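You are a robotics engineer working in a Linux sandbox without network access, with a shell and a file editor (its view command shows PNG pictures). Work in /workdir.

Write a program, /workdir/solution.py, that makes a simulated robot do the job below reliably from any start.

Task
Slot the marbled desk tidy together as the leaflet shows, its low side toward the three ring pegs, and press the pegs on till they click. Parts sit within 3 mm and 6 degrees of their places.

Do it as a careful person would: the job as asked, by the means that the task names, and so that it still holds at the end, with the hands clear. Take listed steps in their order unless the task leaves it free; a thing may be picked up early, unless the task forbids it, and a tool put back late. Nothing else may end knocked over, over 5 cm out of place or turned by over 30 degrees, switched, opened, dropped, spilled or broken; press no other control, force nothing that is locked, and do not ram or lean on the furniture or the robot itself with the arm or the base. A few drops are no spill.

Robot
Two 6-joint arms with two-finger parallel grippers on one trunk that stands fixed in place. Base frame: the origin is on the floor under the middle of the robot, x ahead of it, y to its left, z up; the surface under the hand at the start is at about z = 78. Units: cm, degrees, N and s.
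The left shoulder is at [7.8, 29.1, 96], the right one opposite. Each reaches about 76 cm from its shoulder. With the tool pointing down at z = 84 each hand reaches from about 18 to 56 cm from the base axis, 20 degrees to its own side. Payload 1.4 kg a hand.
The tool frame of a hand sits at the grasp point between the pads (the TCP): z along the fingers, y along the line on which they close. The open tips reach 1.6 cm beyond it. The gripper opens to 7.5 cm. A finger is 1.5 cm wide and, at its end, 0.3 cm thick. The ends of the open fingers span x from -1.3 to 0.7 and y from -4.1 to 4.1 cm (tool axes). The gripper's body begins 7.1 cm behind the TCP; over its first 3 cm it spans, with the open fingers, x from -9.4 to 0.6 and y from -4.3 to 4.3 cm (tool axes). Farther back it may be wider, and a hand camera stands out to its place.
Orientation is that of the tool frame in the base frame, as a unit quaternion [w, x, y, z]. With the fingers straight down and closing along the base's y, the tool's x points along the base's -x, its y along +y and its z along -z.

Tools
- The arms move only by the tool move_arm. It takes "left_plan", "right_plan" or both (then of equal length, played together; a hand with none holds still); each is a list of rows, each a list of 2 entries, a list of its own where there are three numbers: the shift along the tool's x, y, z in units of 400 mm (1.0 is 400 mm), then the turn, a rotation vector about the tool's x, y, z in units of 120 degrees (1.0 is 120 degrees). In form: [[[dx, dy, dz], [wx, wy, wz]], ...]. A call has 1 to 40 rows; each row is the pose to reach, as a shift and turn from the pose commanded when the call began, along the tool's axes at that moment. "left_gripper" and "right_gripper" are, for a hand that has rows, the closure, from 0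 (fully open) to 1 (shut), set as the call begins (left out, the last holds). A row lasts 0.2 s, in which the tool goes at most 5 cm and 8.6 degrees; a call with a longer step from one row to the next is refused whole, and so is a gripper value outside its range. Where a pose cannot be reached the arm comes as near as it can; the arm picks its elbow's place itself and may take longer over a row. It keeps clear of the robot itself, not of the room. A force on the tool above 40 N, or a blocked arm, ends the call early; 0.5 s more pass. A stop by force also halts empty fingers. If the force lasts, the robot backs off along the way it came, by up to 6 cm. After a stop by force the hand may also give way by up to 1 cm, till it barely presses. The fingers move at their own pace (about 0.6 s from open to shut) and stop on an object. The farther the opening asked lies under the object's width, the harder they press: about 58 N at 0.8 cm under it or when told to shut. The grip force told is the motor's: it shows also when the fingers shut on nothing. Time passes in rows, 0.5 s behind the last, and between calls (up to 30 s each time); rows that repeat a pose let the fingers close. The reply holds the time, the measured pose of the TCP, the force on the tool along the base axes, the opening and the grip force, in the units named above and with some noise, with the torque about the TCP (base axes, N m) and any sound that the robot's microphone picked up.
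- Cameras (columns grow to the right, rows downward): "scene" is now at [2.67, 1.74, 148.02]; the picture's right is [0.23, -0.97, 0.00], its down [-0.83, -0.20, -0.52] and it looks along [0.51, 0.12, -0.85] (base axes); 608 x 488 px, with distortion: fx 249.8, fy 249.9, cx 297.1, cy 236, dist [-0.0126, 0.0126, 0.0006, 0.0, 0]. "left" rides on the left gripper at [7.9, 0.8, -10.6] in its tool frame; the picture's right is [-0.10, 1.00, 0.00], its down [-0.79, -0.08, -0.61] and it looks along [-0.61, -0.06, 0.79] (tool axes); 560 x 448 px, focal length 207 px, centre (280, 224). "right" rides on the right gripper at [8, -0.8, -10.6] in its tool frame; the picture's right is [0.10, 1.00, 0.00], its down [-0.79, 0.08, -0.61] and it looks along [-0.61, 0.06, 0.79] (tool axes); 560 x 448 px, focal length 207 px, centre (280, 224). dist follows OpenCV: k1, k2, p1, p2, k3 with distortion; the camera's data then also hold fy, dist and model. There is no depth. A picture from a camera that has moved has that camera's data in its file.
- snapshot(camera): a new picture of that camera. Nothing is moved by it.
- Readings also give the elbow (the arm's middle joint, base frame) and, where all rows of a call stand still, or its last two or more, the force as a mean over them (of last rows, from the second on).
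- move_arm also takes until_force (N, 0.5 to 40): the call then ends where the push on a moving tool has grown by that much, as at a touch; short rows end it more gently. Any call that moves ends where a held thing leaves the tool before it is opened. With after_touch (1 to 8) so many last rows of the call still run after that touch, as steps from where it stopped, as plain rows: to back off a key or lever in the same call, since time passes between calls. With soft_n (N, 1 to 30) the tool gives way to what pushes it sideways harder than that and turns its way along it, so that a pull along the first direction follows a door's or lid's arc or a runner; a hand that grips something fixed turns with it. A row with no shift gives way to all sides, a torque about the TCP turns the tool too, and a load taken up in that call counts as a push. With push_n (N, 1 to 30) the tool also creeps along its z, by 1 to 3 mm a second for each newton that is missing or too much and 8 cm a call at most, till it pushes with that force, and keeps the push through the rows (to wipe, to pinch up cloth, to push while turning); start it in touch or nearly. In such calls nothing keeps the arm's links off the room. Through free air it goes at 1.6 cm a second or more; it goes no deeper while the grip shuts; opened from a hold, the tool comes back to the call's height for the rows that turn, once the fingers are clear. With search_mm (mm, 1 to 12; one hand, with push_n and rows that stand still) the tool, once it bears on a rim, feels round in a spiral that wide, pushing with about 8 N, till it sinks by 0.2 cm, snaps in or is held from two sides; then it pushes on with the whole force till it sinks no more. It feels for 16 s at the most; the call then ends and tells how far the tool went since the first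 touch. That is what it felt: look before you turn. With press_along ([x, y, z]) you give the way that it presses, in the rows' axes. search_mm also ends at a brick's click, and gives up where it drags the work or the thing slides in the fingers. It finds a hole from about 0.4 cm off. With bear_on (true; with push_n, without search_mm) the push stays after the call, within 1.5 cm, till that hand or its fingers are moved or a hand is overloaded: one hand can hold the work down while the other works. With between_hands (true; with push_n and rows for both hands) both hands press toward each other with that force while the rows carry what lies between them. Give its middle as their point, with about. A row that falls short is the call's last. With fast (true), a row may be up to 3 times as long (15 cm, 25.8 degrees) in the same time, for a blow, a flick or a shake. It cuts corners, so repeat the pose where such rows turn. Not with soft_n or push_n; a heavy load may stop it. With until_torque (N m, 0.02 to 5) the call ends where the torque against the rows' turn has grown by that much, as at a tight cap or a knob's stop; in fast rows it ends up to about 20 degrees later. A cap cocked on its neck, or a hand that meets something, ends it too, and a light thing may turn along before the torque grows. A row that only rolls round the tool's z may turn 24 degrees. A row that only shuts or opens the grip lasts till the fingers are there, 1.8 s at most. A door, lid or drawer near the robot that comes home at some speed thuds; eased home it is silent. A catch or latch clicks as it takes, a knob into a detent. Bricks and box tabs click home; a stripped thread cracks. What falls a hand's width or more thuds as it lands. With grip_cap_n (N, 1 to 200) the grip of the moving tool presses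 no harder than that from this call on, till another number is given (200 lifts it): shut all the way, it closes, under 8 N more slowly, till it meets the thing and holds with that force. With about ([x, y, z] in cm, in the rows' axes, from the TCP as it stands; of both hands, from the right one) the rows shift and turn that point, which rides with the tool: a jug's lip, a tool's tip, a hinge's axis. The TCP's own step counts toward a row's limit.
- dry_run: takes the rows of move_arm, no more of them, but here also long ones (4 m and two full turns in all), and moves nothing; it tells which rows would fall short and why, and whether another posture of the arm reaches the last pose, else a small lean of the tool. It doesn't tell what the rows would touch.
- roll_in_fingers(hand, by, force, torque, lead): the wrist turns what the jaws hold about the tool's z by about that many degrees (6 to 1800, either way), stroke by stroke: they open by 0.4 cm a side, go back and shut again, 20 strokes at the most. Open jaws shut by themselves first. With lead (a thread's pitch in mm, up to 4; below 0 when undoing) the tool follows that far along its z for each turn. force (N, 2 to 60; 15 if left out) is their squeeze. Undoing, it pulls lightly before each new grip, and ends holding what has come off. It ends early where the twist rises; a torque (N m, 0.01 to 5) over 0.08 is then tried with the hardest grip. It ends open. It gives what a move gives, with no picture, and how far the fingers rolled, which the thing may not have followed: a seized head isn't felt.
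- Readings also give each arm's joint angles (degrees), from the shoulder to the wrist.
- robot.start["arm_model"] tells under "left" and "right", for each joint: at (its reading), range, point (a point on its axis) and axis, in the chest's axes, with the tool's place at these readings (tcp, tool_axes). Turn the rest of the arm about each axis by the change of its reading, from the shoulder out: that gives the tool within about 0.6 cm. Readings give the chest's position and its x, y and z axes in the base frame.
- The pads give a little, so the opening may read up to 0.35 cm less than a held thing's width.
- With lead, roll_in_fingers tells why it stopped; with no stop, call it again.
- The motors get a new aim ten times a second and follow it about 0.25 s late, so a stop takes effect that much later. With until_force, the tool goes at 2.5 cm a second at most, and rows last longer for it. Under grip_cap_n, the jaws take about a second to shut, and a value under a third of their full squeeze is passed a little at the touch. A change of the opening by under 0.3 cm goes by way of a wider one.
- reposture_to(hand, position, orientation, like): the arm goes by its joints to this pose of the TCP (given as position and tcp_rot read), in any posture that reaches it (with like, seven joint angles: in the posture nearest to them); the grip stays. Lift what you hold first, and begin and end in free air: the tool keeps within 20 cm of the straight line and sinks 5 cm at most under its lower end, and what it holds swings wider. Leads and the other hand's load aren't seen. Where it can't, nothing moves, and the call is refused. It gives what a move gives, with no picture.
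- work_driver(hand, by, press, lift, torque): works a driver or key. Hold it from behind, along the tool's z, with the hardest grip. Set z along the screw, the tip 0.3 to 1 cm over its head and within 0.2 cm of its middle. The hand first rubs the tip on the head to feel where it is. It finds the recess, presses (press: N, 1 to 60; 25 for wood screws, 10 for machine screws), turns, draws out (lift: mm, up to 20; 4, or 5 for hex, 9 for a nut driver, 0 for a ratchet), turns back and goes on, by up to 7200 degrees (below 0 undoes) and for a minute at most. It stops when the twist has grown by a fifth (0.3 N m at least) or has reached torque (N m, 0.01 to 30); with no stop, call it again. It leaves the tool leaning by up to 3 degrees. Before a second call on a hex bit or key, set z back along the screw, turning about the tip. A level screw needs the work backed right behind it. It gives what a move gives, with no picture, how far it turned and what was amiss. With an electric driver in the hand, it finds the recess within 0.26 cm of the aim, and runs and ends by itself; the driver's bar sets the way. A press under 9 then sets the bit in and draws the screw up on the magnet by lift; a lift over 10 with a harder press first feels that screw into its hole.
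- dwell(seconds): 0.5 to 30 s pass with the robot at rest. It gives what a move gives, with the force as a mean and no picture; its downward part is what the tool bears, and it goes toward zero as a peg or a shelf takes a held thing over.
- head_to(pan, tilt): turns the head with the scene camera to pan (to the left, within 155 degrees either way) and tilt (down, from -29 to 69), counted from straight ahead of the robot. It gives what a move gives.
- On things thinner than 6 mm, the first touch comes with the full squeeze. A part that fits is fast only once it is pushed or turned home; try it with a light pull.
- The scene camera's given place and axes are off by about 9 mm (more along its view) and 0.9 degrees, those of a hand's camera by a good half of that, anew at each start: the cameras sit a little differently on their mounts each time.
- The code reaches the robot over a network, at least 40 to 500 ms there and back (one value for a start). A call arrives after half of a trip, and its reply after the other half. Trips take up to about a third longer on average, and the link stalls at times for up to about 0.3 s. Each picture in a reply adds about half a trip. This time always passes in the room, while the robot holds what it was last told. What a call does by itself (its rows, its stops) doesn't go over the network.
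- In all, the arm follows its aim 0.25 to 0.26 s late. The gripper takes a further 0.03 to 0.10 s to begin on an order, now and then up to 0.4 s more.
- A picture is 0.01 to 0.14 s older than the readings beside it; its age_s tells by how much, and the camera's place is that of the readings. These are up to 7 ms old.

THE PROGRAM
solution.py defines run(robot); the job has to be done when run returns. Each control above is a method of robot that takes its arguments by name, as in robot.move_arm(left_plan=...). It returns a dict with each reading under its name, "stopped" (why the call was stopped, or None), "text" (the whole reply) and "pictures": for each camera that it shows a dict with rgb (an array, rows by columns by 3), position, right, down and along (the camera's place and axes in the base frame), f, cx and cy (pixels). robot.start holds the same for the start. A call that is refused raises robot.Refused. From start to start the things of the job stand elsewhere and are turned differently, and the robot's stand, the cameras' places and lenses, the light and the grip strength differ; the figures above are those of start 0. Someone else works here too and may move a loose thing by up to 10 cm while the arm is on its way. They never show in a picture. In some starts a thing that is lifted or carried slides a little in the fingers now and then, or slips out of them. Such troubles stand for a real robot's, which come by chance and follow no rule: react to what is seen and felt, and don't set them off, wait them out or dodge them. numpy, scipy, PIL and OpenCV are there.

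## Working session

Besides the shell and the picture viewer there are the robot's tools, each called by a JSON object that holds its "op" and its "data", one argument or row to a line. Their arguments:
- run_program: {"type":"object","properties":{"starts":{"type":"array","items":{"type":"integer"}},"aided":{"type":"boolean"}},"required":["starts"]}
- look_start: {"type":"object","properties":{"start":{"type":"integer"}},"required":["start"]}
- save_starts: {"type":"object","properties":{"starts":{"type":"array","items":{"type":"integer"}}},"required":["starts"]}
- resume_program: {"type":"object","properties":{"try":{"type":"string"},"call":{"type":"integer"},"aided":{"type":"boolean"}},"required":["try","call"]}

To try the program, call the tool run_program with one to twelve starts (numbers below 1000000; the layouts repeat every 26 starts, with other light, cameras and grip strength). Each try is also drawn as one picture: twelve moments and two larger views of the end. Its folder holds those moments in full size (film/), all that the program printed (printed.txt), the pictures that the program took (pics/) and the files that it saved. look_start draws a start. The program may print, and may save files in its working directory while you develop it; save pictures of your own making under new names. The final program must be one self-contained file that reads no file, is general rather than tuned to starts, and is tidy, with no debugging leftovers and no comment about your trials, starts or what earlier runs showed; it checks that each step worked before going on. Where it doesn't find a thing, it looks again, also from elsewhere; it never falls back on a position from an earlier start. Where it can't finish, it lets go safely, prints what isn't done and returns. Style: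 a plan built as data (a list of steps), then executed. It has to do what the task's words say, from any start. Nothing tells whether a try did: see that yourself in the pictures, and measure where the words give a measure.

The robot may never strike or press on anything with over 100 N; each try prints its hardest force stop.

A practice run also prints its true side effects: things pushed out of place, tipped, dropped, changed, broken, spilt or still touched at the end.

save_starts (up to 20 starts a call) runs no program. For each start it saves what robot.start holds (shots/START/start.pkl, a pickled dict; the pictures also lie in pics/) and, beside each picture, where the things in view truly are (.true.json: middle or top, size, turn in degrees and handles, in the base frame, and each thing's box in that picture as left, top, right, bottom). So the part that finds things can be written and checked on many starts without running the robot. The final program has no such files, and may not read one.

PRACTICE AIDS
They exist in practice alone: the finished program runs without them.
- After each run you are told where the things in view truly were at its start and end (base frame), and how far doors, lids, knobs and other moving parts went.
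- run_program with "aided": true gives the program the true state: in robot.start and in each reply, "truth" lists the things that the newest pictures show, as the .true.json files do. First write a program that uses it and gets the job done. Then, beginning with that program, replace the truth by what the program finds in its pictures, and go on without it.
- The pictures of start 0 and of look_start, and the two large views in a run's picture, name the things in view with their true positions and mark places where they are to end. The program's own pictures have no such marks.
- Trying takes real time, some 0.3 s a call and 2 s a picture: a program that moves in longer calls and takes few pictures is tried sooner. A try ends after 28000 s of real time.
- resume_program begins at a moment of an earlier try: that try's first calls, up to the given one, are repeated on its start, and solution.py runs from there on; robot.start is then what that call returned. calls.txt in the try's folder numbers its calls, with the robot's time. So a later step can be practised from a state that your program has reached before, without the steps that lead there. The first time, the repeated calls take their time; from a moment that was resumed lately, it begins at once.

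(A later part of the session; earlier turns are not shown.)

```bash
cd /workdir; cat dev/p1_*.py dev/p2_*.py dev/p3_*.py
```

```text
"""Builds the marbled desk tidy: three long panels, four cross panels, three ring pegs.

The arms' readings are several degrees off, so every part is measured in the pictures of the
hand cameras, by fitting a model of its edges, and the hands are steered by what is measured.
Lengths are in cm, angles in degrees, and poses are 4 x 4 matrices.
"""
from itertools import chain

import cv2
import numpy as np
from scipy.spatial.transform import Rotation

# ---------------------------------------------------------------- poses

RAD = np.pi / 180


def turn(vector):
    return cv2.Rodrigues(np.asarray(vector, float) * RAD)[0]


def turn_of(matrix):
    return Rotation.from_matrix(matrix[:3, :3]).as_rotvec(degrees=True)


def pose(position=(0, 0, 0), rotation=None):
    out = np.eye(4)
    out[:3, 3] = position
    if rotation is not None:
        out[:3, :3] = rotation
    return out


def shift(x=0.0, y=0.0, z=0.0):
    return pose((x, y, z))


def spin(x=0.0, y=0.0, z=0.0):
    return pose(rotation=turn((x, y, z)))


def step(six):
    return pose(six[:3], turn(six[3:]))


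def six_of(frame):
    return np.r_[frame[:3, 3], turn_of(frame)]


def inv(frame):
    return pose(-frame[:3, :3].T @ frame[:3, 3], frame[:3, :3].T)


def apply(frame, points):
    return np.asarray(points, float) @ frame[:3, :3].T + frame[:3, 3]


def flat(x, y, z, yaw):
    return pose((x, y, z), turn((0, 0, yaw)))


def yaw_of(frame):
    return np.arctan2(frame[1, 0], frame[0, 0]) / RAD


def wrap(angle):
    return (angle + 180) % 360 - 180


def unit(vectors):
    return vectors / np.maximum(np.linalg.norm(vectors, axis=-1, keepdims=True), 1e-9)


def cross_matrix(v):
    return np.array([[0, -v[2], v[1]], [v[2], 0, -v[0]], [-v[1], v[0], 0]])


def adjoint(frame):
    """Carries a small step (shift, turn) given in this frame's axes into its parent's."""
    out = np.zeros((6, 6))
    out[:3, :3] = out[3:, 3:] = frame[:3, :3]
    out[:3, 3:] = cross_matrix(frame[:3, 3]) @ frame[:3, :3] * RAD
    return out


def spread(*sigmas):
    return np.diag(np.square(np.array(sigmas, float)))


def grid(*axes):
    return np.stack(np.meshgrid(*axes, indexing="ij"), -1).reshape(-1, len(axes))


def span(limit, pitch):
    count = int(round(limit / pitch))
    return np.arange(-count, count + 1) * pitch


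def steps(sixes):
    out = np.tile(np.eye(4), (len(sixes), 1, 1))
    out[:, :3, 3] = sixes[:, :3]
    out[:, :3, :3] = Rotation.from_rotvec(sixes[:, 3:], degrees=True).as_matrix()
    return out


# ---------------------------------------------------------------- the kit

THICK = 0.5                                   # of every panel
SLOT = 0.61                                   # width of slots and grooves
CHAMFER = 0.2
LONG_HALF, CROSS_HALF = 8.0, 5.4
LONG_SLOTS = (-6.6, -2.2, 2.2, 6.6)
LONG_SLOT_FLOOR, CROSS_SLOT_DEPTH = 3.1, 2.45
CROSS_SLOTS = (-4.2, 0.0, 4.2)
HEIGHT = {"blue": 8.7, "yellow": 7.2, "pink": 5.7, "teal": 6.5}     # at the panel's middle
CROSS_SLOPE = 1.5 / 4.2
BASE_HALF, BASE_HEIGHT = (9.0, 8.0), 1.5      # the base's frame lies on its top face
GROOVE_Y = {"blue": 5.4, "yellow": 1.2, "pink": -3.0}
GROOVE_HALF, GROOVE_DEPTH = 8.04, 0.6
STUD_X, STUD_Y, STUD_RADIUS, STUD_HEIGHT = (-4.4, 0.0, 4.4), -6.2, 0.3, 0.55
PEG_RADIUS, PEG_HEIGHT = 0.9, 2.2
BOARD_HALF, BOARD_HEIGHT = (9.5, 18.5), 0.9   # the rack's frame lies on its board
RACK_Y = tuple(15.8 - 4.4 * i for i in range(7))
RAIL_HALF, RAIL_HEIGHT, RAIL_GAP, RAIL_THICK = 4.0, 2.0, 0.7, 0.8


class Shape:
    """Edges to look for, and convex blocks that hide what lies behind them.

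    An edge is (start, end, normal of one face, normal of the other, colour). With two equal
    normals it is a marking on a face, and they point away from the named colour.
    """

    def __init__(self, edges=(), blocks=(), rounds=()):
        self.edges, self.blocks, self.rounds = list(edges), list(blocks), list(rounds)

    def __add__(self, other):
        return Shape(self.edges + other.edges, self.blocks + other.blocks, self.rounds + other.rounds)


def block(x, y, z, slope=0.0):
    """Six half-spaces (n, d), n . p <= d; the top may rise along x."""
    return np.array([[-1, 0, 0, -x[0]], [1, 0, 0, x[1]], [0, -1, 0, -y[0]], [0, 1, 0, y[1]],
                     [0, 0, -1, -z[0]], [-slope, 0, 1, z[1]]], float)


def prism_edges(outline, y, colour):
    """The edges of an anticlockwise outline in x and z that is drawn out between two y."""
    points = np.array([(x, 0, z) for x, z in outline], float)
    along = unit(np.roll(points, -1, 0) - points)
    normals = np.c_[along[:, 2], np.zeros(len(points)), -along[:, 0]]
    edges = []
    for i, point in enumerate(points):
        following = points[(i + 1) % len(points)]
        for level, face in zip(y, (-1, 1)):
            edges.append((point + (0, level, 0), following + (0, level, 0), normals[i], (0, face, 0), colour))
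        if np.cross(along[i - 1], along[i])[1] < 0:
            edges.append((point + (0, y[0], 0), point + (0, y[1], 0), normals[i - 1], normals[i], colour))
    return edges


def box(x, y, z, colour=None):
    outline = [(x[0], z[0]), (x[1], z[0]), (x[1], z[1]), (x[0], z[1])]
    return Shape(prism_edges(outline, y, colour) if colour else [], [block(x, y, z)])


def slot_outline(x, mouth, floor):
    """One slot, passed from -x to +x if it opens downward, else from +x to -x."""
    way = np.sign(floor - mouth)
    half = [(SLOT / 2 + CHAMFER, mouth), (SLOT / 2, mouth + way * CHAMFER), (SLOT / 2, floor)]
    return [(x - way * dx, z) for dx, z in half] + [(x + way * dx, z) for dx, z in half[::-1]]


def teeth(half, slots):
    ends = [-half] + [x + side * SLOT / 2 for x in slots for side in (-1, 1)] + [half]
    return list(zip(ends[::2], ends[1::2]))


def panel_shape(colour):
    """A panel's frame lies in the middle of its lower edge; a cross panel is high at +x."""
    y, top = (-THICK / 2, THICK / 2), HEIGHT[colour]
    if colour == "teal":
        half = CROSS_HALF
        outline = [(-half, 0)] + [p for x in CROSS_SLOTS for p in slot_outline(x, 0, CROSS_SLOT_DEPTH)]
        outline += [(half, 0), (half, top + half * CROSS_SLOPE), (-half, top - half * CROSS_SLOPE)]
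        blocks = [block((-half, half), y, (CROSS_SLOT_DEPTH, top), CROSS_SLOPE)]
        blocks += [block(x, y, (0, CROSS_SLOT_DEPTH)) for x in teeth(half, CROSS_SLOTS)]
    else:
        half = LONG_HALF
        outline = [(-half, 0), (half, 0), (half, top)]
        outline += [p for x in LONG_SLOTS[::-1] for p in slot_outline(x, top, LONG_SLOT_FLOOR)] + [(-half, top)]
        blocks = [block((-half, half), y, (0, LONG_SLOT_FLOOR))]
        blocks += [block(x, y, (LONG_SLOT_FLOOR, top)) for x in teeth(half, LONG_SLOTS)]
    return Shape(prism_edges(outline, y, colour), blocks)


def marking(x, y, colour, inside):
    """A rectangle on the plane z = 0 with the colour inside it or outside it."""
    corners = np.array([(x[0], y[0], 0), (x[1], y[0], 0), (x[1], y[1], 0), (x[0], y[1], 0)], float)
    outward = np.array([(0, -1, 0), (1, 0, 0), (0, 1, 0), (-1, 0, 0)], float) * (1 if inside else -1)
    return Shape([(corners[i], corners[(i + 1) % 4], outward[i], outward[i], colour) for i in range(4)])


def base_shape(free_grooves, free_studs):
    x, y = (-BASE_HALF[0], BASE_HALF[0]), (-BASE_HALF[1], BASE_HALF[1])
    shape = marking(x, y, "rim", True) + box(x, y, (-BASE_HEIGHT, -0.05))
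    for colour in free_grooves:
        middle = GROOVE_Y[colour]
        shape += marking((-GROOVE_HALF, GROOVE_HALF), (middle - SLOT / 2, middle + SLOT / 2), "white", False)
    for stud in free_studs:
        shape += Shape(rounds=[((stud, STUD_Y, 0), ((STUD_RADIUS, 0), (STUD_RADIUS, STUD_HEIGHT - 0.2)), "brass")])
    return shape


def rack_shape():
    x, y = (-BOARD_HALF[0], BOARD_HALF[0]), (-BOARD_HALF[1], BOARD_HALF[1])
    shape = box(x, y, (-BOARD_HEIGHT, 0), "wood")
    for middle in RACK_Y:
        for near in (middle + RAIL_GAP / 2, middle - RAIL_GAP / 2 - RAIL_THICK):
            shape += box((-RAIL_HALF, RAIL_HALF), (near, near + RAIL_THICK), (0, RAIL_HEIGHT))
    return shape


def peg_shape(colour):
    """A peg's frame lies in the middle of its foot."""
    profile = ((PEG_RADIUS, 0), (PEG_RADIUS, PEG_HEIGHT - 0.25), (PEG_RADIUS - 0.25, PEG_HEIGHT))
    inner = PEG_RADIUS * 0.7
    return Shape(blocks=[block((-inner, inner), (-inner, inner), (0, PEG_HEIGHT - 0.2))],
                 rounds=[((0, 0, 0), profile, colour)])


# A finger in the tool's axes, y counted outward from its pad: its outer front edge and the pad's rear edge.
FINGER_FRONT = np.array([(0.75, 0.18, 1.07), (0.75, 0.40, -0.13), (0.75, 0.58, -1.23),
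                         (0.75, 1.06, -2.43), (0.75, 1.66, -3.83), (0.75, 2.24, -5.23)])
FINGER_REAR = np.array([(-1.30, 0, 0.77), (-2.19, 0, -0.43), (-3.13, 0, -1.93), (-3.98, 0, -3.23)])
FINGER_END = np.array([(0.4, 0, 1.57), (-0.4, 0, 1.57)])
FINGER_ROOT = np.array([(0.75, 2.6, -6.2), (0.75, 2.6, -7.1), (-5.0, 0, -7.1)])
TIP = 1.6


def finger(points, opening, side):
    return (points + (0, opening / 2, 0)) * (1, side, 1)


def fingers_shape(opening):
    edges = []
    for side in (-1, 1):
        for line, normal in ((FINGER_FRONT, (0, side, 0)), (FINGER_REAR, (0, -side, 0)), (FINGER_END, (0, -side, 1))):
            points = finger(line, opening, side)
            edges += [(a, b, normal, normal, "dark") for a, b in zip(points, points[1:])]
    return Shape(edges)


def gripper_shape(opening):
    """What a gripper and its wrist hide from another camera."""
    wide = opening / 2
    return (box((-2.2, 0.9), (-wide - 0.7, wide + 0.7), (-1, TIP + 0.1)) + box((-5, 0.9), (-wide - 2.3, wide + 2.3), (-7, -1))
            + box((-9.5, 2), (-5, 5), (-26, -7)) + box((2, 10.5), (-3, 3), (-14, -8.5)))


def filled(corners, pitch):
    """Points all over a four-cornered face."""
    a, b, c, d = np.array(corners, float)
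    counts = [int(max(np.linalg.norm(p - q), np.linalg.norm(r - s)) / pitch) + 2 for p, q, r, s in ((a, b, d, c), (a, d, b, c))]
    u, v = grid(*(np.linspace(0, 1, count) for count in counts)).T[..., None]
    return (a * (1 - u) + b * u) * (1 - v) + (d * (1 - u) + c * u) * v


# A finger's cross-sections: z, x of its rear and front edge, and its thickness.
FINGER_CUTS = ((1.57, -0.4, 0.4, 0.2), (1.0, -1.15, 0.75, 0.3), (-0.3, -2.1, 0.75, 0.45), (-1.3, -2.8, 0.75, 0.6),
               (-3.3, -4.0, 0.75, 1.45), (-7.1, -5.0, 0.75, 2.6))
FINGER_POINTS = np.vstack([filled([(r, t * out, z), (f, t * out, z), (g, u * out, w), (s, u * out, w)], 0.4 - z / 8)
                           for (z, r, f, t), (w, s, g, u) in zip(FINGER_CUTS, FINGER_CUTS[1:]) for out in (0, 1)])
BODY_POINTS = np.vstack([filled([(x, -wide, z), (x, wide, z), (u, wide, w), (u, -wide, w)], 1.0) for x, z, u, w, wide in (
    (-9.6, -6.9, 0.8, -6.9, 4.6), (-9.6, -6.9, -9.6, -12, 4.6), (0.8, -8.5, 6.2, -11.6, 1.5),
    (6.2, -11.6, 9.8, -9.1, 3.0), (9.8, -9.1, 11.3, -11.1, 3.0))])


def hand_points(opening):
    return np.vstack([finger(FINGER_POINTS, opening, -1), finger(FINGER_POINTS, opening, 1), BODY_POINTS])


# ---------------------------------------------------------------- fitting shapes to pictures

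# Colour: hue, its tolerance, and the least saturation, after white balance.
COLOURS = {"teal": (172, 30, 0.30), "blue": (225, 18, 0.30), "pink": (332, 22, 0.25),
           "yellow": (57, 13, 0.32), "wood": (37, 14, 0.25), "orange": (20, 11, 0.55),
           "purple": (264, 20, 0.35), "brass": (44, 18, 0.35)}
KINDS = list(COLOURS) + ["white", "rim", "dark"]
GAMMA = 2.6


class Picture:
    def __init__(self, data):
        self.f = np.array([data["f"], data.get("fy", data["f"])], float)
        self.centre = np.array([data["cx"], data["cy"]], float) - 0.5
        self.dist = np.asarray(data.get("dist", np.zeros(5)), float)
        u, _, v = np.linalg.svd(np.array([data["right"], data["down"], data["along"]], float).T)
        self.camera = pose(data["position"], u @ v)
        rgb = np.asarray(data["rgb"], np.float32)
        few = rgb[::4, ::4].reshape(-1, 3)
        high, low = few.max(1), few.min(1)
        grey = few[(low > 0.65 * high) & (high > np.percentile(high, 50)) & (high < 250)]
        white = np.median(grey / grey.mean(1, keepdims=True), 0) if len(grey) > 100 else np.ones(3)
        self.rgb = (rgb / white).astype(np.float32)
        self.light = (np.maximum(self.rgb, 1) / 255) ** GAMMA     # in which a blurred edge keeps its place
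        self.hsv = cv2.cvtColor(cv2.GaussianBlur(self.rgb, (0, 0), 0.7) / 255, cv2.COLOR_RGB2HSV)
        self.free = np.ones(rgb.shape[:2], np.uint8)      # where the gripper hides nothing
        self.maps = {}

    def project(self, points):
        """Pixels of points that are given in the camera's axes."""
        xy = points[..., :2] / np.maximum(points[..., 2:], 0.5)
        if self.dist.any():
            k1, k2, p1, p2, k3 = self.dist
            xy = np.clip(xy, -2, 2)
            x, y = xy[..., 0], xy[..., 1]
            r2 = x * x + y * y
            radial = 1 + r2 * (k1 + r2 * (k2 + r2 * k3))
            xy = np.stack([x * radial + 2 * p1 * x * y + p2 * (r2 + 2 * x * x),
                           y * radial + p1 * (r2 + 2 * y * y) + 2 * p2 * x * y], -1)
        return xy * self.f + self.centre

    def rays(self, pixels):
        matrix = np.array([[self.f[0], 0, self.centre[0]], [0, self.f[1], self.centre[1]], [0, 0, 1]])
        xy = cv2.undistortPoints(np.asarray(pixels, float).reshape(-1, 1, 2), matrix, self.dist)[:, 0]
        return np.c_[xy, np.ones(len(xy))] @ self.camera[:3, :3].T

    def on_level(self, pixels, z):
        rays, eye = self.rays(pixels), self.camera[:3, 3]
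        return eye + rays * (z - eye[2]) / np.minimum(rays[:, 2:], -1e-3)

    def shows(self, pixels, margin=3):
        size = np.array(self.free.shape[::-1])
        inside = ((pixels >= margin) & (pixels <= size - 1 - margin)).all(-1)
        index = np.clip(np.rint(pixels), 0, size - 1).astype(int)
        return inside & (self.free[index[..., 1], index[..., 0]] > 0)

    def likeness(self, kind):
        """How much each pixel looks like that colour, from 0 to 1; for white, its lightness."""
        if kind not in self.maps:
            hue, saturation, value = cv2.split(self.hsv)
            if kind in COLOURS:
                middle, tolerance, least = COLOURS[kind]
                like = np.clip(2.5 - 2 * np.abs(wrap(hue - middle)) / tolerance, 0, 1)
                like *= np.clip((saturation - least) / 0.15 + 0.7, 0, 1) * np.clip(value / 0.06 - 0.7, 0, 1)
            elif kind == "dark":
                like = -2.0 * np.log(np.clip(self.rgb.max(2), 60, 160))
            else:
                like = np.log(self.rgb.min(2) + 12) * (1.5 if kind == "white" else 6.0)
            self.maps[kind] = like.astype(np.float32)
        return self.maps[kind]


def read_at(image, pixels):
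    xy = pixels.astype(np.float32)
    return cv2.remap(image, xy[..., 0], xy[..., 1], cv2.INTER_LINEAR, borderMode=cv2.BORDER_REPLICATE)


def round_edges(foot, profile, colour, eye):
    """The outline of a turned body, as seen from the eye, in short edges."""
    angles = np.arange(24) * 15 * RAD
    ring = np.c_[np.cos(angles), np.sin(angles), np.zeros(24)]
    points = np.vstack([ring * radius + (0, 0, z) for radius, z in profile]) + foot
    ahead = unit(points.mean(0) - eye)
    side = unit(np.cross(ahead, (0.3, 0.5, 0.1)))
    seen = (points - eye) @ np.array([side, np.cross(ahead, side)]).T / ((points - eye) @ ahead)[:, None]
    hull = points[cv2.convexHull((seen * 1000).astype(np.float32), returnPoints=False).ravel()]
    edges = []
    for start, end in zip(hull, np.roll(hull, -1, 0)):
        outward = unit(np.cross(end - start, start - eye))
        outward *= np.sign(outward @ (start - points.mean(0)))
        edges.append((start, end, outward, outward, colour))
    return edges


def hidden(points, eye, parts):
    """Which of the points lie behind a block of the parts, each a (shape, pose)."""
    out = np.zeros(len(points), bool)
    for shape, frame in parts:
        if shape.blocks:
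            planes, back = np.array(shape.blocks), inv(frame)
            start = apply(back, points)
            rate = np.einsum("bpk,nk->nbp", planes[..., :3], apply(back, eye) - start)
            room = planes[..., 3] - np.einsum("bpk,nk->nbp", planes[..., :3], start)
            when = room / np.where(np.abs(rate) < 1e-9, 1e-9, rate)
            enter = np.where(rate < -1e-9, when, 0).max(2).clip(0)
            leave = np.where(rate >= -1e-9, when, 1).min(2).clip(None, 1)
            out |= (enter < leave).any(1)
    return out


class Outline:
    """Points on the visible outline of a body (a list of parts) with that pose in the camera."""

    def __init__(self, picture, body, frame, others=(), spacing=4.0, clip=True):
        eye = inv(frame)[:3, 3]
        rows = []
        for number, (shape, place) in enumerate(body):
            local_eye = apply(inv(place), eye)
            edges = shape.edges + [e for r in shape.rounds for e in round_edges(*r, local_eye)]
            if not edges:
                continue
            start, end, one, other = (np.array([e[i] for e in edges], float) for i in range(4))
            view = local_eye - start
            kinds = np.array([KINDS.index(e[4]) for e in edges])
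            facing = (one * view).sum(1) > 0, (other * view).sum(1) > 0
            keep = (facing[0] != facing[1]) | (one == other).all(1)
            ends = apply(frame @ place, np.array([start, end]))
            length = np.linalg.norm(np.diff(picture.project(ends), axis=0)[0], axis=1)
            count = np.where(keep & (length > 1.5), np.clip(np.rint(length / spacing), 1, 70), 0).astype(int)
            which = np.repeat(np.arange(len(edges)), count)
            part = (np.arange(len(which)) - np.repeat(np.cumsum(count) - count, count) + 0.5) / count[which]
            rotation = place[:3, :3].T
            rows.append(np.c_[apply(place, start[which] + part[:, None] * (end - start)[which]),
                              unit(end - start)[which] @ rotation, unit(one + other)[which] @ rotation,
                              kinds[which],
                              np.full(len(which), number), count[which]])
        rows = np.vstack(rows) if rows else np.zeros((0, 12))
        seen = apply(frame, rows[:, :3])
        keep = seen[:, 2] > 2
        if clip:
            keep &= picture.shows(picture.project(seen))
        rows = rows[keep]
        across = unit(np.cross(rows[:, 3:6], rows[:, :3] - eye))
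        across *= np.sign((across * rows[:, 6:9]).sum(1, keepdims=True))
        keep = ~hidden(rows[:, :3] + 0.04 * across, eye, body)
        for side in (-0.15, 0.15):
            beside = apply(frame, rows[:, :3] + side * across)
            keep &= ~hidden(beside - 0.45 * unit(beside), np.zeros(3), others)
        rows = rows[keep]
        self.points, self.along, self.across = rows[:, :3], rows[:, 3:6], across[keep]
        self.kind, self.part = rows[:, 9].astype(int), rows[:, 10].astype(int)
        self.weight = np.minimum(1, 12 / rows[:, 11]) ** 0.5      # a long edge shares its errors

    def in_picture(self, picture, frame):
        """Pixels, outward normals, and how the former move along the latter with a step of the body."""
        seen = apply(frame, self.points)
        pixels = picture.project(seen)
        tangent = unit(picture.project(seen + 0.01 * self.along @ frame[:3, :3].T) - pixels)
        normal = tangent[:, ::-1] * (1, -1)
        outward = picture.project(seen + 0.01 * self.across @ frame[:3, :3].T) - pixels
        normal *= np.where((normal * outward).sum(1, keepdims=True) < 0, -1, 1)
        gain = normal * picture.f / seen[:, 2:]
        gain = np.c_[gain, -(gain * seen[:, :2]).sum(1) / seen[:, 2]] @ frame[:3, :3]
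        return pixels, normal, np.c_[gain, np.cross(self.points, gain) * RAD]


def edge_profiles(picture, outline, pixels, normal, reach):
    """Offsets along each normal, and how much the picture looks like that edge at each of them."""
    offsets = np.arange(-reach - 2, reach + 2.01, 0.5)
    line = pixels[:, None] + offsets[:, None] * normal[:, None]
    tangent = (normal[:, ::-1] * (1, -1))[:, None]
    colour = sum(read_at(picture.light, line + t * tangent) for t in (-1, 0, 1)) / 3
    change = colour[:, 5:-3] - colour[:, 3:-5]
    slope = np.sqrt((change ** 2).mean(2))
    level = colour[:, 4:-4].mean(2)
    level = GAMMA * level * (1 + 0.1 * level ** (-1 / GAMMA))
    agree = np.zeros_like(slope)
    for kind in np.unique(outline.kind):
        rows = outline.kind == kind
        like = read_at(picture.likeness(KINDS[kind]), line[rows])
        agree[rows] = np.clip(like[:, :-8] - like[:, 8:], 0, 1)
        if KINDS[kind] in ("white", "rim"):
            slope[rows] = np.maximum(-change[rows].mean(2), 0)
    strength = slope / (slope + 0.04 * level) * (0.12 + 0.88 * agree) * picture.shows(line[:, 4:-4], 1)
    return offsets[4:-4], slope, strength


def edge_offsets(offsets, slope, strength, expected, sigma):
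    """The likeliest edge near the expected offset, to a fraction of a pixel, and its strength."""
    peak = (slope[:, 1:-1] >= slope[:, :-2]) & (slope[:, 1:-1] > slope[:, 2:])
    near = np.exp(-0.5 * ((offsets[1:-1] - expected[:, None]) / sigma) ** 2)
    best = (strength[:, 1:-1] * peak * near).argmax(1) + 1
    rows = np.arange(len(best))
    before, at, after = (slope[rows, best + i] for i in (-1, 0, 1))
    fraction = np.clip((before - after) / np.minimum(before - 2 * at + after, -1e-6) / 2, -0.5, 0.5)
    return offsets[best] + 0.5 * fraction, strength[rows, best] * peak[rows, best - 1]


class Fit:
    """A body's pose in the camera, the information on it, and the share of the outline that was seen."""

    def __init__(self, frame, information, outline, hits):
        self.frame, self.information, self.outline, self.hits = frame, information, outline, hits
        self.count = int(hits.sum())
        self.share = self.count / max(len(hits), 1)
        self.score = self.count * self.share ** 2


EDGE_NOISE = 0.7      # pixels


def fit(picture, body, guess, covariance, others=(), reaches=(6, 3, 2), start=None):
    """Moves the body's pose in the camera from the guess till its outline lies on the picture's edges."""
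    frame = guess if start is None else start
    prior = np.linalg.inv(covariance)
    for reach in reaches:
        outline = Outline(picture, body, frame, others)
        if len(outline.points) < 6:
            return Fit(frame, np.zeros((6, 6)), outline, np.zeros(len(outline.points), bool))
        pixels, normal, gain = outline.in_picture(picture, frame)
        profiles = edge_profiles(picture, outline, pixels, normal, reach)
        moved, pull = np.zeros(6), prior @ six_of(inv(frame) @ guess)
        for sigma in np.geomspace(reach * 0.7, max(0.6, reach * 0.25), 5):
            found, strength = edge_offsets(*profiles, gain @ moved, sigma)
            for _ in range(2):
                weight = strength * outline.weight / (1 + ((found - gain @ moved) / sigma) ** 2) ** 2
                weight /= EDGE_NOISE ** 2
                information = gain.T @ (weight[:, None] * gain)
                moved = np.linalg.solve(information + prior, gain.T @ (weight * found) + pull)
        frame = frame @ step(moved)
    return Fit(frame, information, outline, (np.abs(found - gain @ moved) < 0.9) & (strength > 0.25))


def match(picture, outline, frames, blur):
    """How well the outline agrees with the colours of the picture, for each pose in the camera."""
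    total, count = np.zeros(len(frames)), np.zeros(len(frames))
    for kind in np.unique(outline.kind):
        rows = outline.kind == kind
        like = cv2.GaussianBlur(picture.likeness(KINDS[kind]), (0, 0), blur)
        gap = 0.3 * outline.across[rows]
        points = np.vstack([outline.points[rows] - gap, outline.points[rows] + gap]).astype(np.float32)
        for at in range(0, len(frames), 2000):
            some = frames[at:at + 2000].astype(np.float32)
            pixels = picture.project((some[:, :3, :3] @ points.T + some[:, :3, 3:]).transpose(0, 2, 1))
            inside, outside = np.split(read_at(like, pixels), 2, 1)
            shown = np.logical_and(*np.split(picture.shows(pixels), 2, 1))
            limit = 0.4 if KINDS[kind] == "rim" else 1.0
            total[at:at + 2000] += (np.clip(inside - outside, -limit, limit) * shown).sum(1)
            count[at:at + 2000] += shown.sum(1)
    return total / np.maximum(count, 0.6 * len(outline.points) + 1)


def hide_gripper(picture, mount, opening):
    """Marks the pixels that the hand's own fingers and body cover."""
    seen = inv(mount)
    outlines = [np.array([(0.75, -5.6, -6.3), (0.75, 5.6, -6.3), (3, 7, -12), (3, -7, -12)])]
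    for side in (-1, 1):
        rim = np.vstack([FINGER_END[:1], FINGER_FRONT, FINGER_ROOT, FINGER_REAR[::-1], FINGER_END[1:]])
        pad = np.vstack([rim[-6:], (0.75, 0, TIP), (0.75, 0, -7.1)])
        front = np.vstack([rim[1:9], (0.75, 0, -7.1), (0.75, 0, TIP)])
        outlines += [finger(points, opening, side) for points in (rim, pad, front)]
    covered = np.zeros_like(picture.free)
    for points in outlines:
        cv2.fillPoly(covered, [np.rint(picture.project(apply(seen, points))).astype(np.int32)], 1)
    lowest = int(picture.project(apply(seen, [(0.75, 0, -6.3)]))[0, 1])
    covered[lowest:, 130:430] = 1
    picture.free = 1 - cv2.dilate(covered, np.ones((5, 5), np.uint8))


def best_few(scores, sixes, count, apart):
    """The best candidates that differ by more than apart in some respect."""
    chosen, scores = [], scores.copy()
    while len(chosen) < count and scores.max() > -1:
        chosen.append(int(scores.argmax()))
        scores[(np.abs(sixes - sixes[chosen[-1]]) <= apart).all(1)] = -9
    return chosen


def calibrate_mount(picture, mount, opening):
    """The camera's pose in the tool, found from where it sees the fingers."""
    body, guess = [(fingers_shape(opening), np.eye(4))], inv(mount)
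    sixes = grid(span(1.5, 0.3), span(1.5, 0.15), span(1.5, 0.15), [0], [0], [0])
    frames = guess @ steps(sixes)
    scores = match(picture, Outline(picture, body, guess), frames, 1.0)
    fits = [fit(picture, body, guess, spread(0.6, 0.6, 0.6, 0.4, 0.4, 0.4), reaches=(5, 3, 2), start=frames[i])
            for i in best_few(scores, sixes, 3, 0.35)]
    return max(fits, key=lambda f: f.count)


def search(picture, body, guess, covariance, others=()):
    """Like fit, but first tries out all the poses that the covariance allows, a few pixels apart."""
    outline = Outline(picture, body, guess, others, spacing=10)
    starts = [guess]
    if len(outline.points) >= 10:
        root = np.linalg.cholesky(covariance)
        pixels = [picture.project(apply(guess @ step(0.01 * six), outline.points)).ravel() for six in (0 * root[0], *root.T)]
        _, sizes, ways = np.linalg.svd((np.array(pixels[1:]) - pixels[0]).T * 100, full_matrices=False)
        sizes /= np.sqrt(len(outline.points))
        pitch = 3.0
        while np.prod(1 + 2 * np.rint(2.6 * sizes / pitch)) > 40000:
            pitch *= 1.1
        shifts = grid(*(span(2.6 * size, pitch) for size in sizes))
        shifts = shifts[np.linalg.norm(shifts / sizes, axis=1) < 3.3]
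        if len(shifts) > 1:
            frames = guess @ steps(shifts / sizes @ ways @ root.T)
            scores = match(picture, outline, frames, pitch / 2)
            starts = [frames[i] for i in best_few(scores, shifts, 3, 2.2 * pitch)]
    fits = [fit(picture, body, guess, covariance, others, (7, 4, 2.5, 2), start) for start in starts]
    return max(fits, key=lambda f: f.score)
```

```bash
cd /workdir; cat dev/p4_*.py dev/p5_*.py
```

```text
# ---------------------------------------------------------------- the arms

class Trouble(Exception):
    """A step did not go as planned."""


def hand(position, heading=0.0, tilt=0.0):
    """A tool pose: fingers down and closing across the heading, then tilted to point along it."""
    return pose(position, turn((0, 0, heading)) @ turn((0, -tilt, 0)) @ np.diag([-1.0, 1.0, -1.0]))


def straight(corners, pace):
    """Poses on straight lines from the first corner on, at most pace cm or three times as many degrees apart."""
    poses = []
    for start, end in zip(corners, corners[1:]):
        way = six_of(inv(start) @ end)
        count = int(np.ceil(max(np.linalg.norm(way[:3]) / pace, np.linalg.norm(way[3:]) / (3 * pace), 0.1)))
        poses += [start @ step(way * (i + 1) / count) for i in range(count)]
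    return poses


# What makes a tool lie elsewhere than it is read, and how large each part may be.
JOINT_ZERO, SAG, STAND, WRIST, LOCAL = slice(0, 6), slice(6, 9), slice(9, 15), slice(15, 21), slice(21, 27)
LOCAL_SIZES = np.array([0.12, 0.12, 0.12, 0.25, 0.25, 0.25])
ERROR_SIZES = np.r_[0.7, 0.7, 0.7, 3.5, 3.5, 3.5, [0.25] * 3, [1.2] * 3, [0.5] * 3, [0.2] * 3, [0.7] * 3, LOCAL_SIZES]
STRAIGHTEST_ELBOW = 14.0
FULL_OPENING = 7.5


class Arm:
    """Moves one hand. Its poses are true ones: the readings, corrected by the estimated errors."""

    def __init__(self, robot, side, errors):
        self.robot, self.side, self.errors = robot, side, errors
        start, model = robot.start, robot.start["arm_model"][side]
        chest = pose(start["chest position"], np.array(start["chest axes"], float).T)
        self.used = np.linalg.norm(model["axis"], axis=1) > 0.5
        self.zero, self.limits = np.array(model["at"])[self.used], np.array(model["range"])[self.used]
        self.limits[2, 0] = STRAIGHTEST_ELBOW
        self.axes = unit(np.array(model["axis"])[self.used] @ chest[:3, :3].T)
        self.points = apply(chest, model["point"])[self.used]
        self.tool_at_zero = chest @ pose(model["tcp"], Rotation.from_matrix(np.array(model["tool_axes"]).T).as_matrix())
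        self.heard = ""
        self.read(start)
        self.told_mount = inv(self.reading) @ Picture(start["pictures"][side]).camera
        self.mount, self.looked_from = self.told_mount, self.reading

    def read(self, reply):
        w, x, y, z = reply[self.side + "_tcp_rot"]
        self.joints = np.array(reply[self.side + "_joint angles"], float)[self.used]
        self.take_reading(pose(reply[self.side + "_position"], Rotation.from_quat((x, y, z, w)).as_matrix()))
        self.force = np.array(reply[self.side + "_force"], float)
        self.opening, self.squeeze = reply[self.side + "_opening"], reply[self.side + "_finger_force"]

    def take_reading(self, reading):
        self.reading = reading
        self.joints = self.solve(reading, self.joints, self.as_read)[0]

    def as_read(self, joints):
        """The tool's pose by the robot's own model, and its steps (in its own axes) per degree of each joint."""
        frame, axes, points = np.eye(4), np.empty((6, 3)), np.empty((6, 3))
        for i, angle in enumerate(joints - self.zero):
            axes[i], points[i] = frame[:3, :3] @ self.axes[i], apply(frame, self.points[i])
            rotation = turn(self.axes[i] * angle)
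            frame = frame @ pose(self.points[i] - rotation @ self.points[i], rotation)
        frame = frame @ self.tool_at_zero
        rates = np.c_[np.cross(axes, frame[:3, 3] - points) * RAD @ frame[:3, :3], axes @ frame[:3, :3]]
        return frame, rates.T, points

    def truly(self, joints):
        """The tool's true pose, its steps per degree of each joint, and per unit of each error."""
        frame, rates, points = self.as_read(joints)
        masses = np.array([points[1:3].mean(0), points[2:4].mean(0), points[4], (points[5] + frame[:3, 3]) / 2])
        axis = frame[:3, :3] @ rates[3:, 1]
        loads = np.array([np.cross(masses[i:] - points[i + 1], (0, 0, -0.09)).sum(0) @ axis for i in range(3)])
        bent = joints + self.errors[JOINT_ZERO]
        bent[1:4] += self.errors[SAG] * loads
        frame, rates, _ = self.as_read(bent)
        foot = pose(self.points[0])
        stand = foot @ step(self.errors[STAND])
        frame = stand @ inv(foot) @ frame @ step(self.errors[WRIST] + self.errors[LOCAL])
        return frame, rates, np.hstack([rates, rates[:, 1:4] * loads, adjoint(inv(frame) @ stand), np.eye(6), np.eye(6)])

    @property
    def tool(self):
        return self.truly(self.joints)[0]

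    def bearing(self, point):
        return np.arctan2(*(np.asarray(point)[:2] - self.points[0, :2])[::-1]) / RAD

    def solve(self, target, joints=None, model=None):
        """The joint angles for a pose, and by how many degrees they keep clear of their limits."""
        if joints is None:
            bearing = self.bearing(target[:3, 3])
            heading = np.arctan2(-target[0, 1], target[1, 1]) / RAD
            joints = np.array([-bearing, 30, 90, 55, 90, wrap(heading - bearing)])
        for _ in range(20):
            frame, rates, _ = (model or self.truly)(joints)
            miss = six_of(inv(frame) @ target)
            if np.abs(miss).max() < 0.003:
                return joints, min((joints - self.limits[:, 0]).min(), (self.limits[:, 1] - joints).min())
            change = np.linalg.solve(rates.T @ rates + 1e-4 * np.eye(6), rates.T @ miss)
            joints = joints + change * min(1, 25 / np.abs(change).max())
        return joints, -99.0

    def room(self, *targets):
        """The least clearance from the joint limits at these poses, in degrees; below 0 if one is out of reach."""
        least = np.inf
        for target in targets:
            least = min(least, self.solve(target)[1])
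            if least < 0:
                break
        return least

    def send(self, path, opening=None, **options):
        """Runs through a path of joint angles, a row for each."""
        readings = [self.as_read(joints)[0] for joints in path]
        if opening is not None:
            options[self.side + "_gripper"] = float(np.clip(1 - opening / FULL_OPENING, 0, 1))
        origin = self.reading
        while readings:
            sixes = [six_of(inv(origin) @ reading) for reading in readings[:40]]
            count = next((i for i, six in enumerate(sixes) if np.linalg.norm(six[3:]) > 110), len(sixes))
            rows = [[(six[:3] / 40).tolist(), (six[3:] / 120).tolist()] for six in sixes[:count]]
            reply = self.robot.move_arm(**{self.side + "_plan": rows}, **options)
            self.read(reply)
            self.heard += str(reply.get("heard", ""))
            if reply["stopped"]:
                raise Trouble(f"the {self.side} arm was stopped ({reply['stopped']})")
            if "out of reach" in reply["text"] and np.abs(rows).max() > 1e-3:
                raise Trouble(f"the {self.side} arm fell short")
            origin, readings = readings[count - 1], readings[count:]

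    def trace(self, poses, **options):
        """Runs through the poses, a row for each."""
        path = [self.joints]
        for target in poses:
            joints, room = self.solve(target, path[-1])
            if room < -2:
                raise Trouble(f"the {self.side} arm cannot reach far enough")
            path.append(joints)
        self.send(path[1:], **options)

    def line(self, *targets, pace=2.0, **options):
        self.trace(straight((self.tool, *targets), pace), **options)

    def swing(self, target, **options):
        """Goes to the pose by the joints, with a soft start and end."""
        joints, room = self.solve(target)
        if room < 0:
            raise Trouble(f"the {self.side} arm cannot reach far enough")
        rates = np.array([self.as_read(self.joints + part * (joints - self.joints))[1] @ (joints - self.joints)
                          for part in np.linspace(0, 1, 7)])
        count = max(np.linalg.norm(rates[:, :3], axis=1).max() / 2.6, np.linalg.norm(rates[:, 3:], axis=1).max() / 4.8)
        parts = (1 - np.cos(np.linspace(0, np.pi, int(count) + 3)[1:])) / 2
        self.send([self.joints + part * (joints - self.joints) for part in parts], **options)

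    def settle(self, target, within=(0.1, 0.1, 0.1), tries=5):
        """Goes to the pose, and nudges the hand till it rests that near to it along the tool's axes."""
        for _ in range(tries):
            miss = six_of(inv(self.tool) @ target)
            if (np.abs(miss) < np.r_[within, 0.4, 0.4, 0.4]).all() or self.force[2] > 15:
                break
            self.line(target, pace=1.0)

    def grip(self, opening, **options):
        self.send([self.joints] * 2, opening, **options)


# ---------------------------------------------------------------- where things are

TABLE = 78.0
PACKED = (("teal", 0), ("blue", 0), ("teal", 0), ("pink", 0), ("teal", 180), ("yellow", 0), ("teal", 0))
# How far off a thing's pose may be: three shifts and three turns, in its own axes.
SPOTTED = spread(3, 3, 0, 0, 0, 10)
GUESSED = spread(0.5, 0.5, 0.05, 0.2, 0.2, 3)
NUDGED = spread(0.25, 0.25, 0.02, 0.1, 0.1, 1.0)
SLOTTED = spread(0.1, 0.05, 0.03, 0.7, 0.2, 0.3)
FIT_FLOOR = spread(0.015, 0.015, 0.015, 0.04, 0.04, 0.04)


def own_axes(frame, doubt):
    about = adjoint(pose(rotation=frame[:3, :3].T))
    return about @ doubt @ about.T


class Thing:
    """Its place is counted from what it is on: a hand, another thing, or else the robot's base."""

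    def __init__(self, name, shape, colour=None):
        self.name, self.shape, self.colour = name, shape, colour
        self.on = self.place = self.index = None

    @property
    def known(self):
        return self.place is not None and (not isinstance(self.on, Thing) or self.on.known)

    @property
    def frame(self):
        if self.on is None:
            return self.place
        return (self.on.tool if isinstance(self.on, Arm) else self.on.frame) @ self.place


class World:
    """A Kalman filter over the errors of the arms and of the head's camera, and the places of the things."""

    def __init__(self, robot):
        self.robot = robot
        self.rack, self.base = Thing("rack", rack_shape()), Thing("base", base_shape(GROOVE_Y, STUD_X))
        self.panels = [Thing(colour + " panel", panel_shape(colour), colour) for colour, _ in PACKED]
        self.pegs = [Thing(colour + " peg", peg_shape(colour), colour) for colour in ("orange", "purple", "orange")]
        self.things = [self.rack, self.base] + self.panels + self.pegs
        sizes = np.r_[ERROR_SIZES, ERROR_SIZES, 0.8, 0.8, 1.2, 0.8, 0.8, 0.8]
        self.errors, count = np.zeros(len(sizes)), len(ERROR_SIZES)
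        self.covariance = spread(*sizes, *np.zeros(6 * len(self.things)))
        self.index = {"left": np.arange(count), "right": count + np.arange(count), "scene": 2 * count + np.arange(6)}
        self.arms = {"left": Arm(robot, "left", self.errors[:count]),
                     "right": Arm(robot, "right", self.errors[count:2 * count])}
        for number, thing in enumerate(self.things):
            thing.index = len(sizes) + 6 * number + np.arange(6)
        for panel, (_, yaw), y in zip(self.panels, PACKED, RACK_Y):
            self.put(panel, self.rack, flat(0, y, 0, yaw), SLOTTED)

    def parts_on(self, thing):
        return [part for part in self.things if part.on is thing]

    def body(self, thing):
        return [(thing.shape, np.eye(4))] + [(part.shape, part.place) for part in self.parts_on(thing)]

    def loosen(self, thing, by=NUDGED):
        self.covariance[np.ix_(thing.index, thing.index)] += by

    def bend(self, arm):
        """Allows for an arm that gives way, more than it reads, to what it touches."""
        local = self.index[arm.side][LOCAL]
        self.covariance[local, local] += (2 * LOCAL_SIZES) ** 2

    def put(self, thing, on, place, doubt):
        """Starts afresh with a thing."""
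        thing.on, thing.place = on, place
        self.covariance[thing.index] = self.covariance[:, thing.index] = 0
        self.loosen(thing, doubt)

    def picture(self, camera, data=None):
        """Takes a picture. The part of an arm's error that follows no rule fades as the hand moves on."""
        picture = Picture(data or self.robot.snapshot(camera=camera)["pictures"][camera])
        picture.name, picture.told, arm = camera, picture.camera, self.arms.get(camera)
        if arm:
            arm.take_reading(picture.told @ inv(arm.told_mount))
            hide_gripper(picture, arm.mount, arm.opening)
            moved, arm.looked_from = six_of(inv(arm.looked_from) @ arm.reading), arm.reading
            kept = 0.9 * np.exp(-np.linalg.norm(moved / (12, 12, 12, 30, 30, 30)))
            local = self.index[camera][LOCAL]
            self.errors[local] *= kept
            self.covariance[local] *= kept
            self.covariance[:, local] *= kept
            self.covariance[local, local] += (1 - kept ** 2) * LOCAL_SIZES ** 2
        self.camera(picture)
        return picture

    def rates(self, thing):
        """The steps of a thing or a tool, in its own axes, per unit of each part of the filter's state."""
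        rates = np.zeros((6, len(self.covariance)))
        if isinstance(thing, Arm):
            rates[:, self.index[thing.side]] = thing.truly(thing.joints)[2]
        elif thing is not None:
            rates = adjoint(inv(thing.place)) @ self.rates(thing.on)
            rates[:, thing.index] = np.eye(6)
        return rates

    def camera(self, picture):
        """Brings the camera's pose in a fresh picture up to date, and returns its rates."""
        arm = self.arms.get(picture.name)
        if arm:
            picture.camera = arm.tool @ arm.mount
            return adjoint(inv(arm.mount)) @ self.rates(arm)
        picture.camera = picture.told @ step(self.errors[self.index["scene"]])
        return np.eye(len(self.covariance))[self.index["scene"]]

    def expect(self, picture, thing):
        """A thing's pose in the camera, its rates and its covariance."""
        by_camera = self.camera(picture)
        frame = inv(picture.camera) @ thing.frame
        rates = self.rates(thing) - adjoint(inv(frame)) @ by_camera
        eye = inv(frame)[:3, 3]
        depth = np.r_[unit(eye) * 0.04 * np.clip(np.linalg.norm(eye) - 25, 0, 20), 0, 0, 0]     # is seen poorly from afar
        return frame, rates, rates @ self.covariance @ rates.T + FIT_FLOOR + np.outer(depth, depth)

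    def others(self, picture, thing):
        """The parts that may hide the thing, with their poses in the camera."""
        seen = inv(picture.camera)
        return ([(other.shape, seen @ other.frame) for other in self.things if other.known and thing not in (other, other.on)]
                + [(gripper_shape(arm.opening), seen @ arm.tool) for arm in self.arms.values() if arm.side != picture.name])

    def measure(self, picture, thing):
        """Fits a thing near its expected place; changes nothing."""
        guess, _, doubt = self.expect(picture, thing)
        return search(picture, self.body(thing), guess, doubt, self.others(picture, thing))

    def accept(self, picture, thing, found):
        done = np.zeros(len(self.covariance))
        for _ in range(3):
            guess, rates, doubt = self.expect(picture, thing)
            gain = self.covariance @ rates.T @ np.linalg.inv(doubt)
            change = gain @ (six_of(inv(guess) @ found.frame) + rates @ done) - done
            self.errors += change[:len(self.errors)]
            for each in self.things:
                if each.place is not None:
                    each.place = each.place @ step(change[each.index])
            done += change
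        self.covariance -= gain @ (doubt - np.linalg.inv(found.information + np.linalg.inv(doubt))) @ gain.T
        self.covariance = (self.covariance + self.covariance.T) / 2
        self.camera(picture)

    def see(self, picture, thing, share=0.5, count=40, moved=0.0):
        """Measures a thing that may have moved by so much; tells whether it was there."""
        saved = self.covariance.copy()
        self.loosen(thing, moved)
        found = self.measure(picture, thing)
        seen = found.share >= share and found.count >= count
        note("see", picture.name, thing.name, "%.2f" % found.share, found.count, six_of(inv(self.expect(picture, thing)[0]) @ found.frame))
        overlay(picture, found, thing.name)
        if seen:
            self.accept(picture, thing, found)
        else:
            self.covariance = saved
        return seen

    def trials(self, picture, thing, places, doubt):
        """Fits a loose thing at each of these places, with a doubt in the base's axes; changes nothing."""
        saved, fits = (thing.on, thing.place, self.covariance.copy()), []
        for place in places:
            self.put(thing, None, place, own_axes(place, doubt))
            fits.append(self.measure(picture, thing))
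        thing.on, thing.place, self.covariance = saved
        return fits

    def choose(self, picture, thing, places, doubt, share, count):
        """Tells whether a loose thing is at one of these places, and notes it."""
        tries = list(zip(self.trials(picture, thing, places, doubt), places))
        found, place = max(tries, key=lambda t: t[0].score)
        note("choose", picture.name, thing.name, [("%.2f" % f.share, f.count) for f, w in tries], place[:3, 3], yaw_of(place))
        overlay(picture, found, thing.name)
        if found.share < share or found.count < count:
            return False
        self.put(thing, None, place, own_axes(place, doubt + SPOTTED))
        self.accept(picture, thing, found)
        return True

    def sweep(self, picture, thing, height, middle, reach, yaws, share):
        """Tries the rack or the base all over a piece of the table, at these yaws; tells whether it is there."""
        self.camera(picture)
        seen, scores, sixes = inv(picture.camera), [], []
        pitch = 0.75
        blur = 1.2 if picture.name == "scene" else 2.0
        for some in np.array_split(yaws, max(1, len(yaws) // 6)):
            typical = seen @ flat(*middle, TABLE + height, np.mean(some))
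            outline = Outline(picture, self.body(thing), typical, spacing=picture.f[0] * 2.5 / max(typical[2, 3], 15), clip=False)
            sixes.append(grid(middle[0] + span(reach[0], pitch), middle[1] + span(reach[1], pitch), [TABLE + height], [0], [0], some))
            scores.append(match(picture, outline, seen @ steps(sixes[-1]), blur))
        sixes = np.vstack(sixes)
        best = best_few(np.concatenate(scores), sixes, 6, (2, 2, 1, 1, 1, 12))
        return self.choose(picture, thing, steps(sixes[best]), GUESSED, share, 60)

    def clearance(self, tool, opening, *spared):
        """How far a hand with that pose keeps from the table and from all known things but the spared ones."""
        points = apply(tool, hand_points(opening))
        least = points[:, 2].min() - TABLE
        for thing in self.things:
            if thing.known and thing not in spared and not isinstance(thing.on, Arm):
                planes = np.array(thing.shape.blocks)
                outside = apply(inv(thing.frame), points) @ planes[..., :3].reshape(-1, 3).T - planes[..., 3].ravel()
                least = min(least, outside.reshape(len(points), -1, 6).max(2).min() - 0.3 * (thing in self.pegs))
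        return least
```

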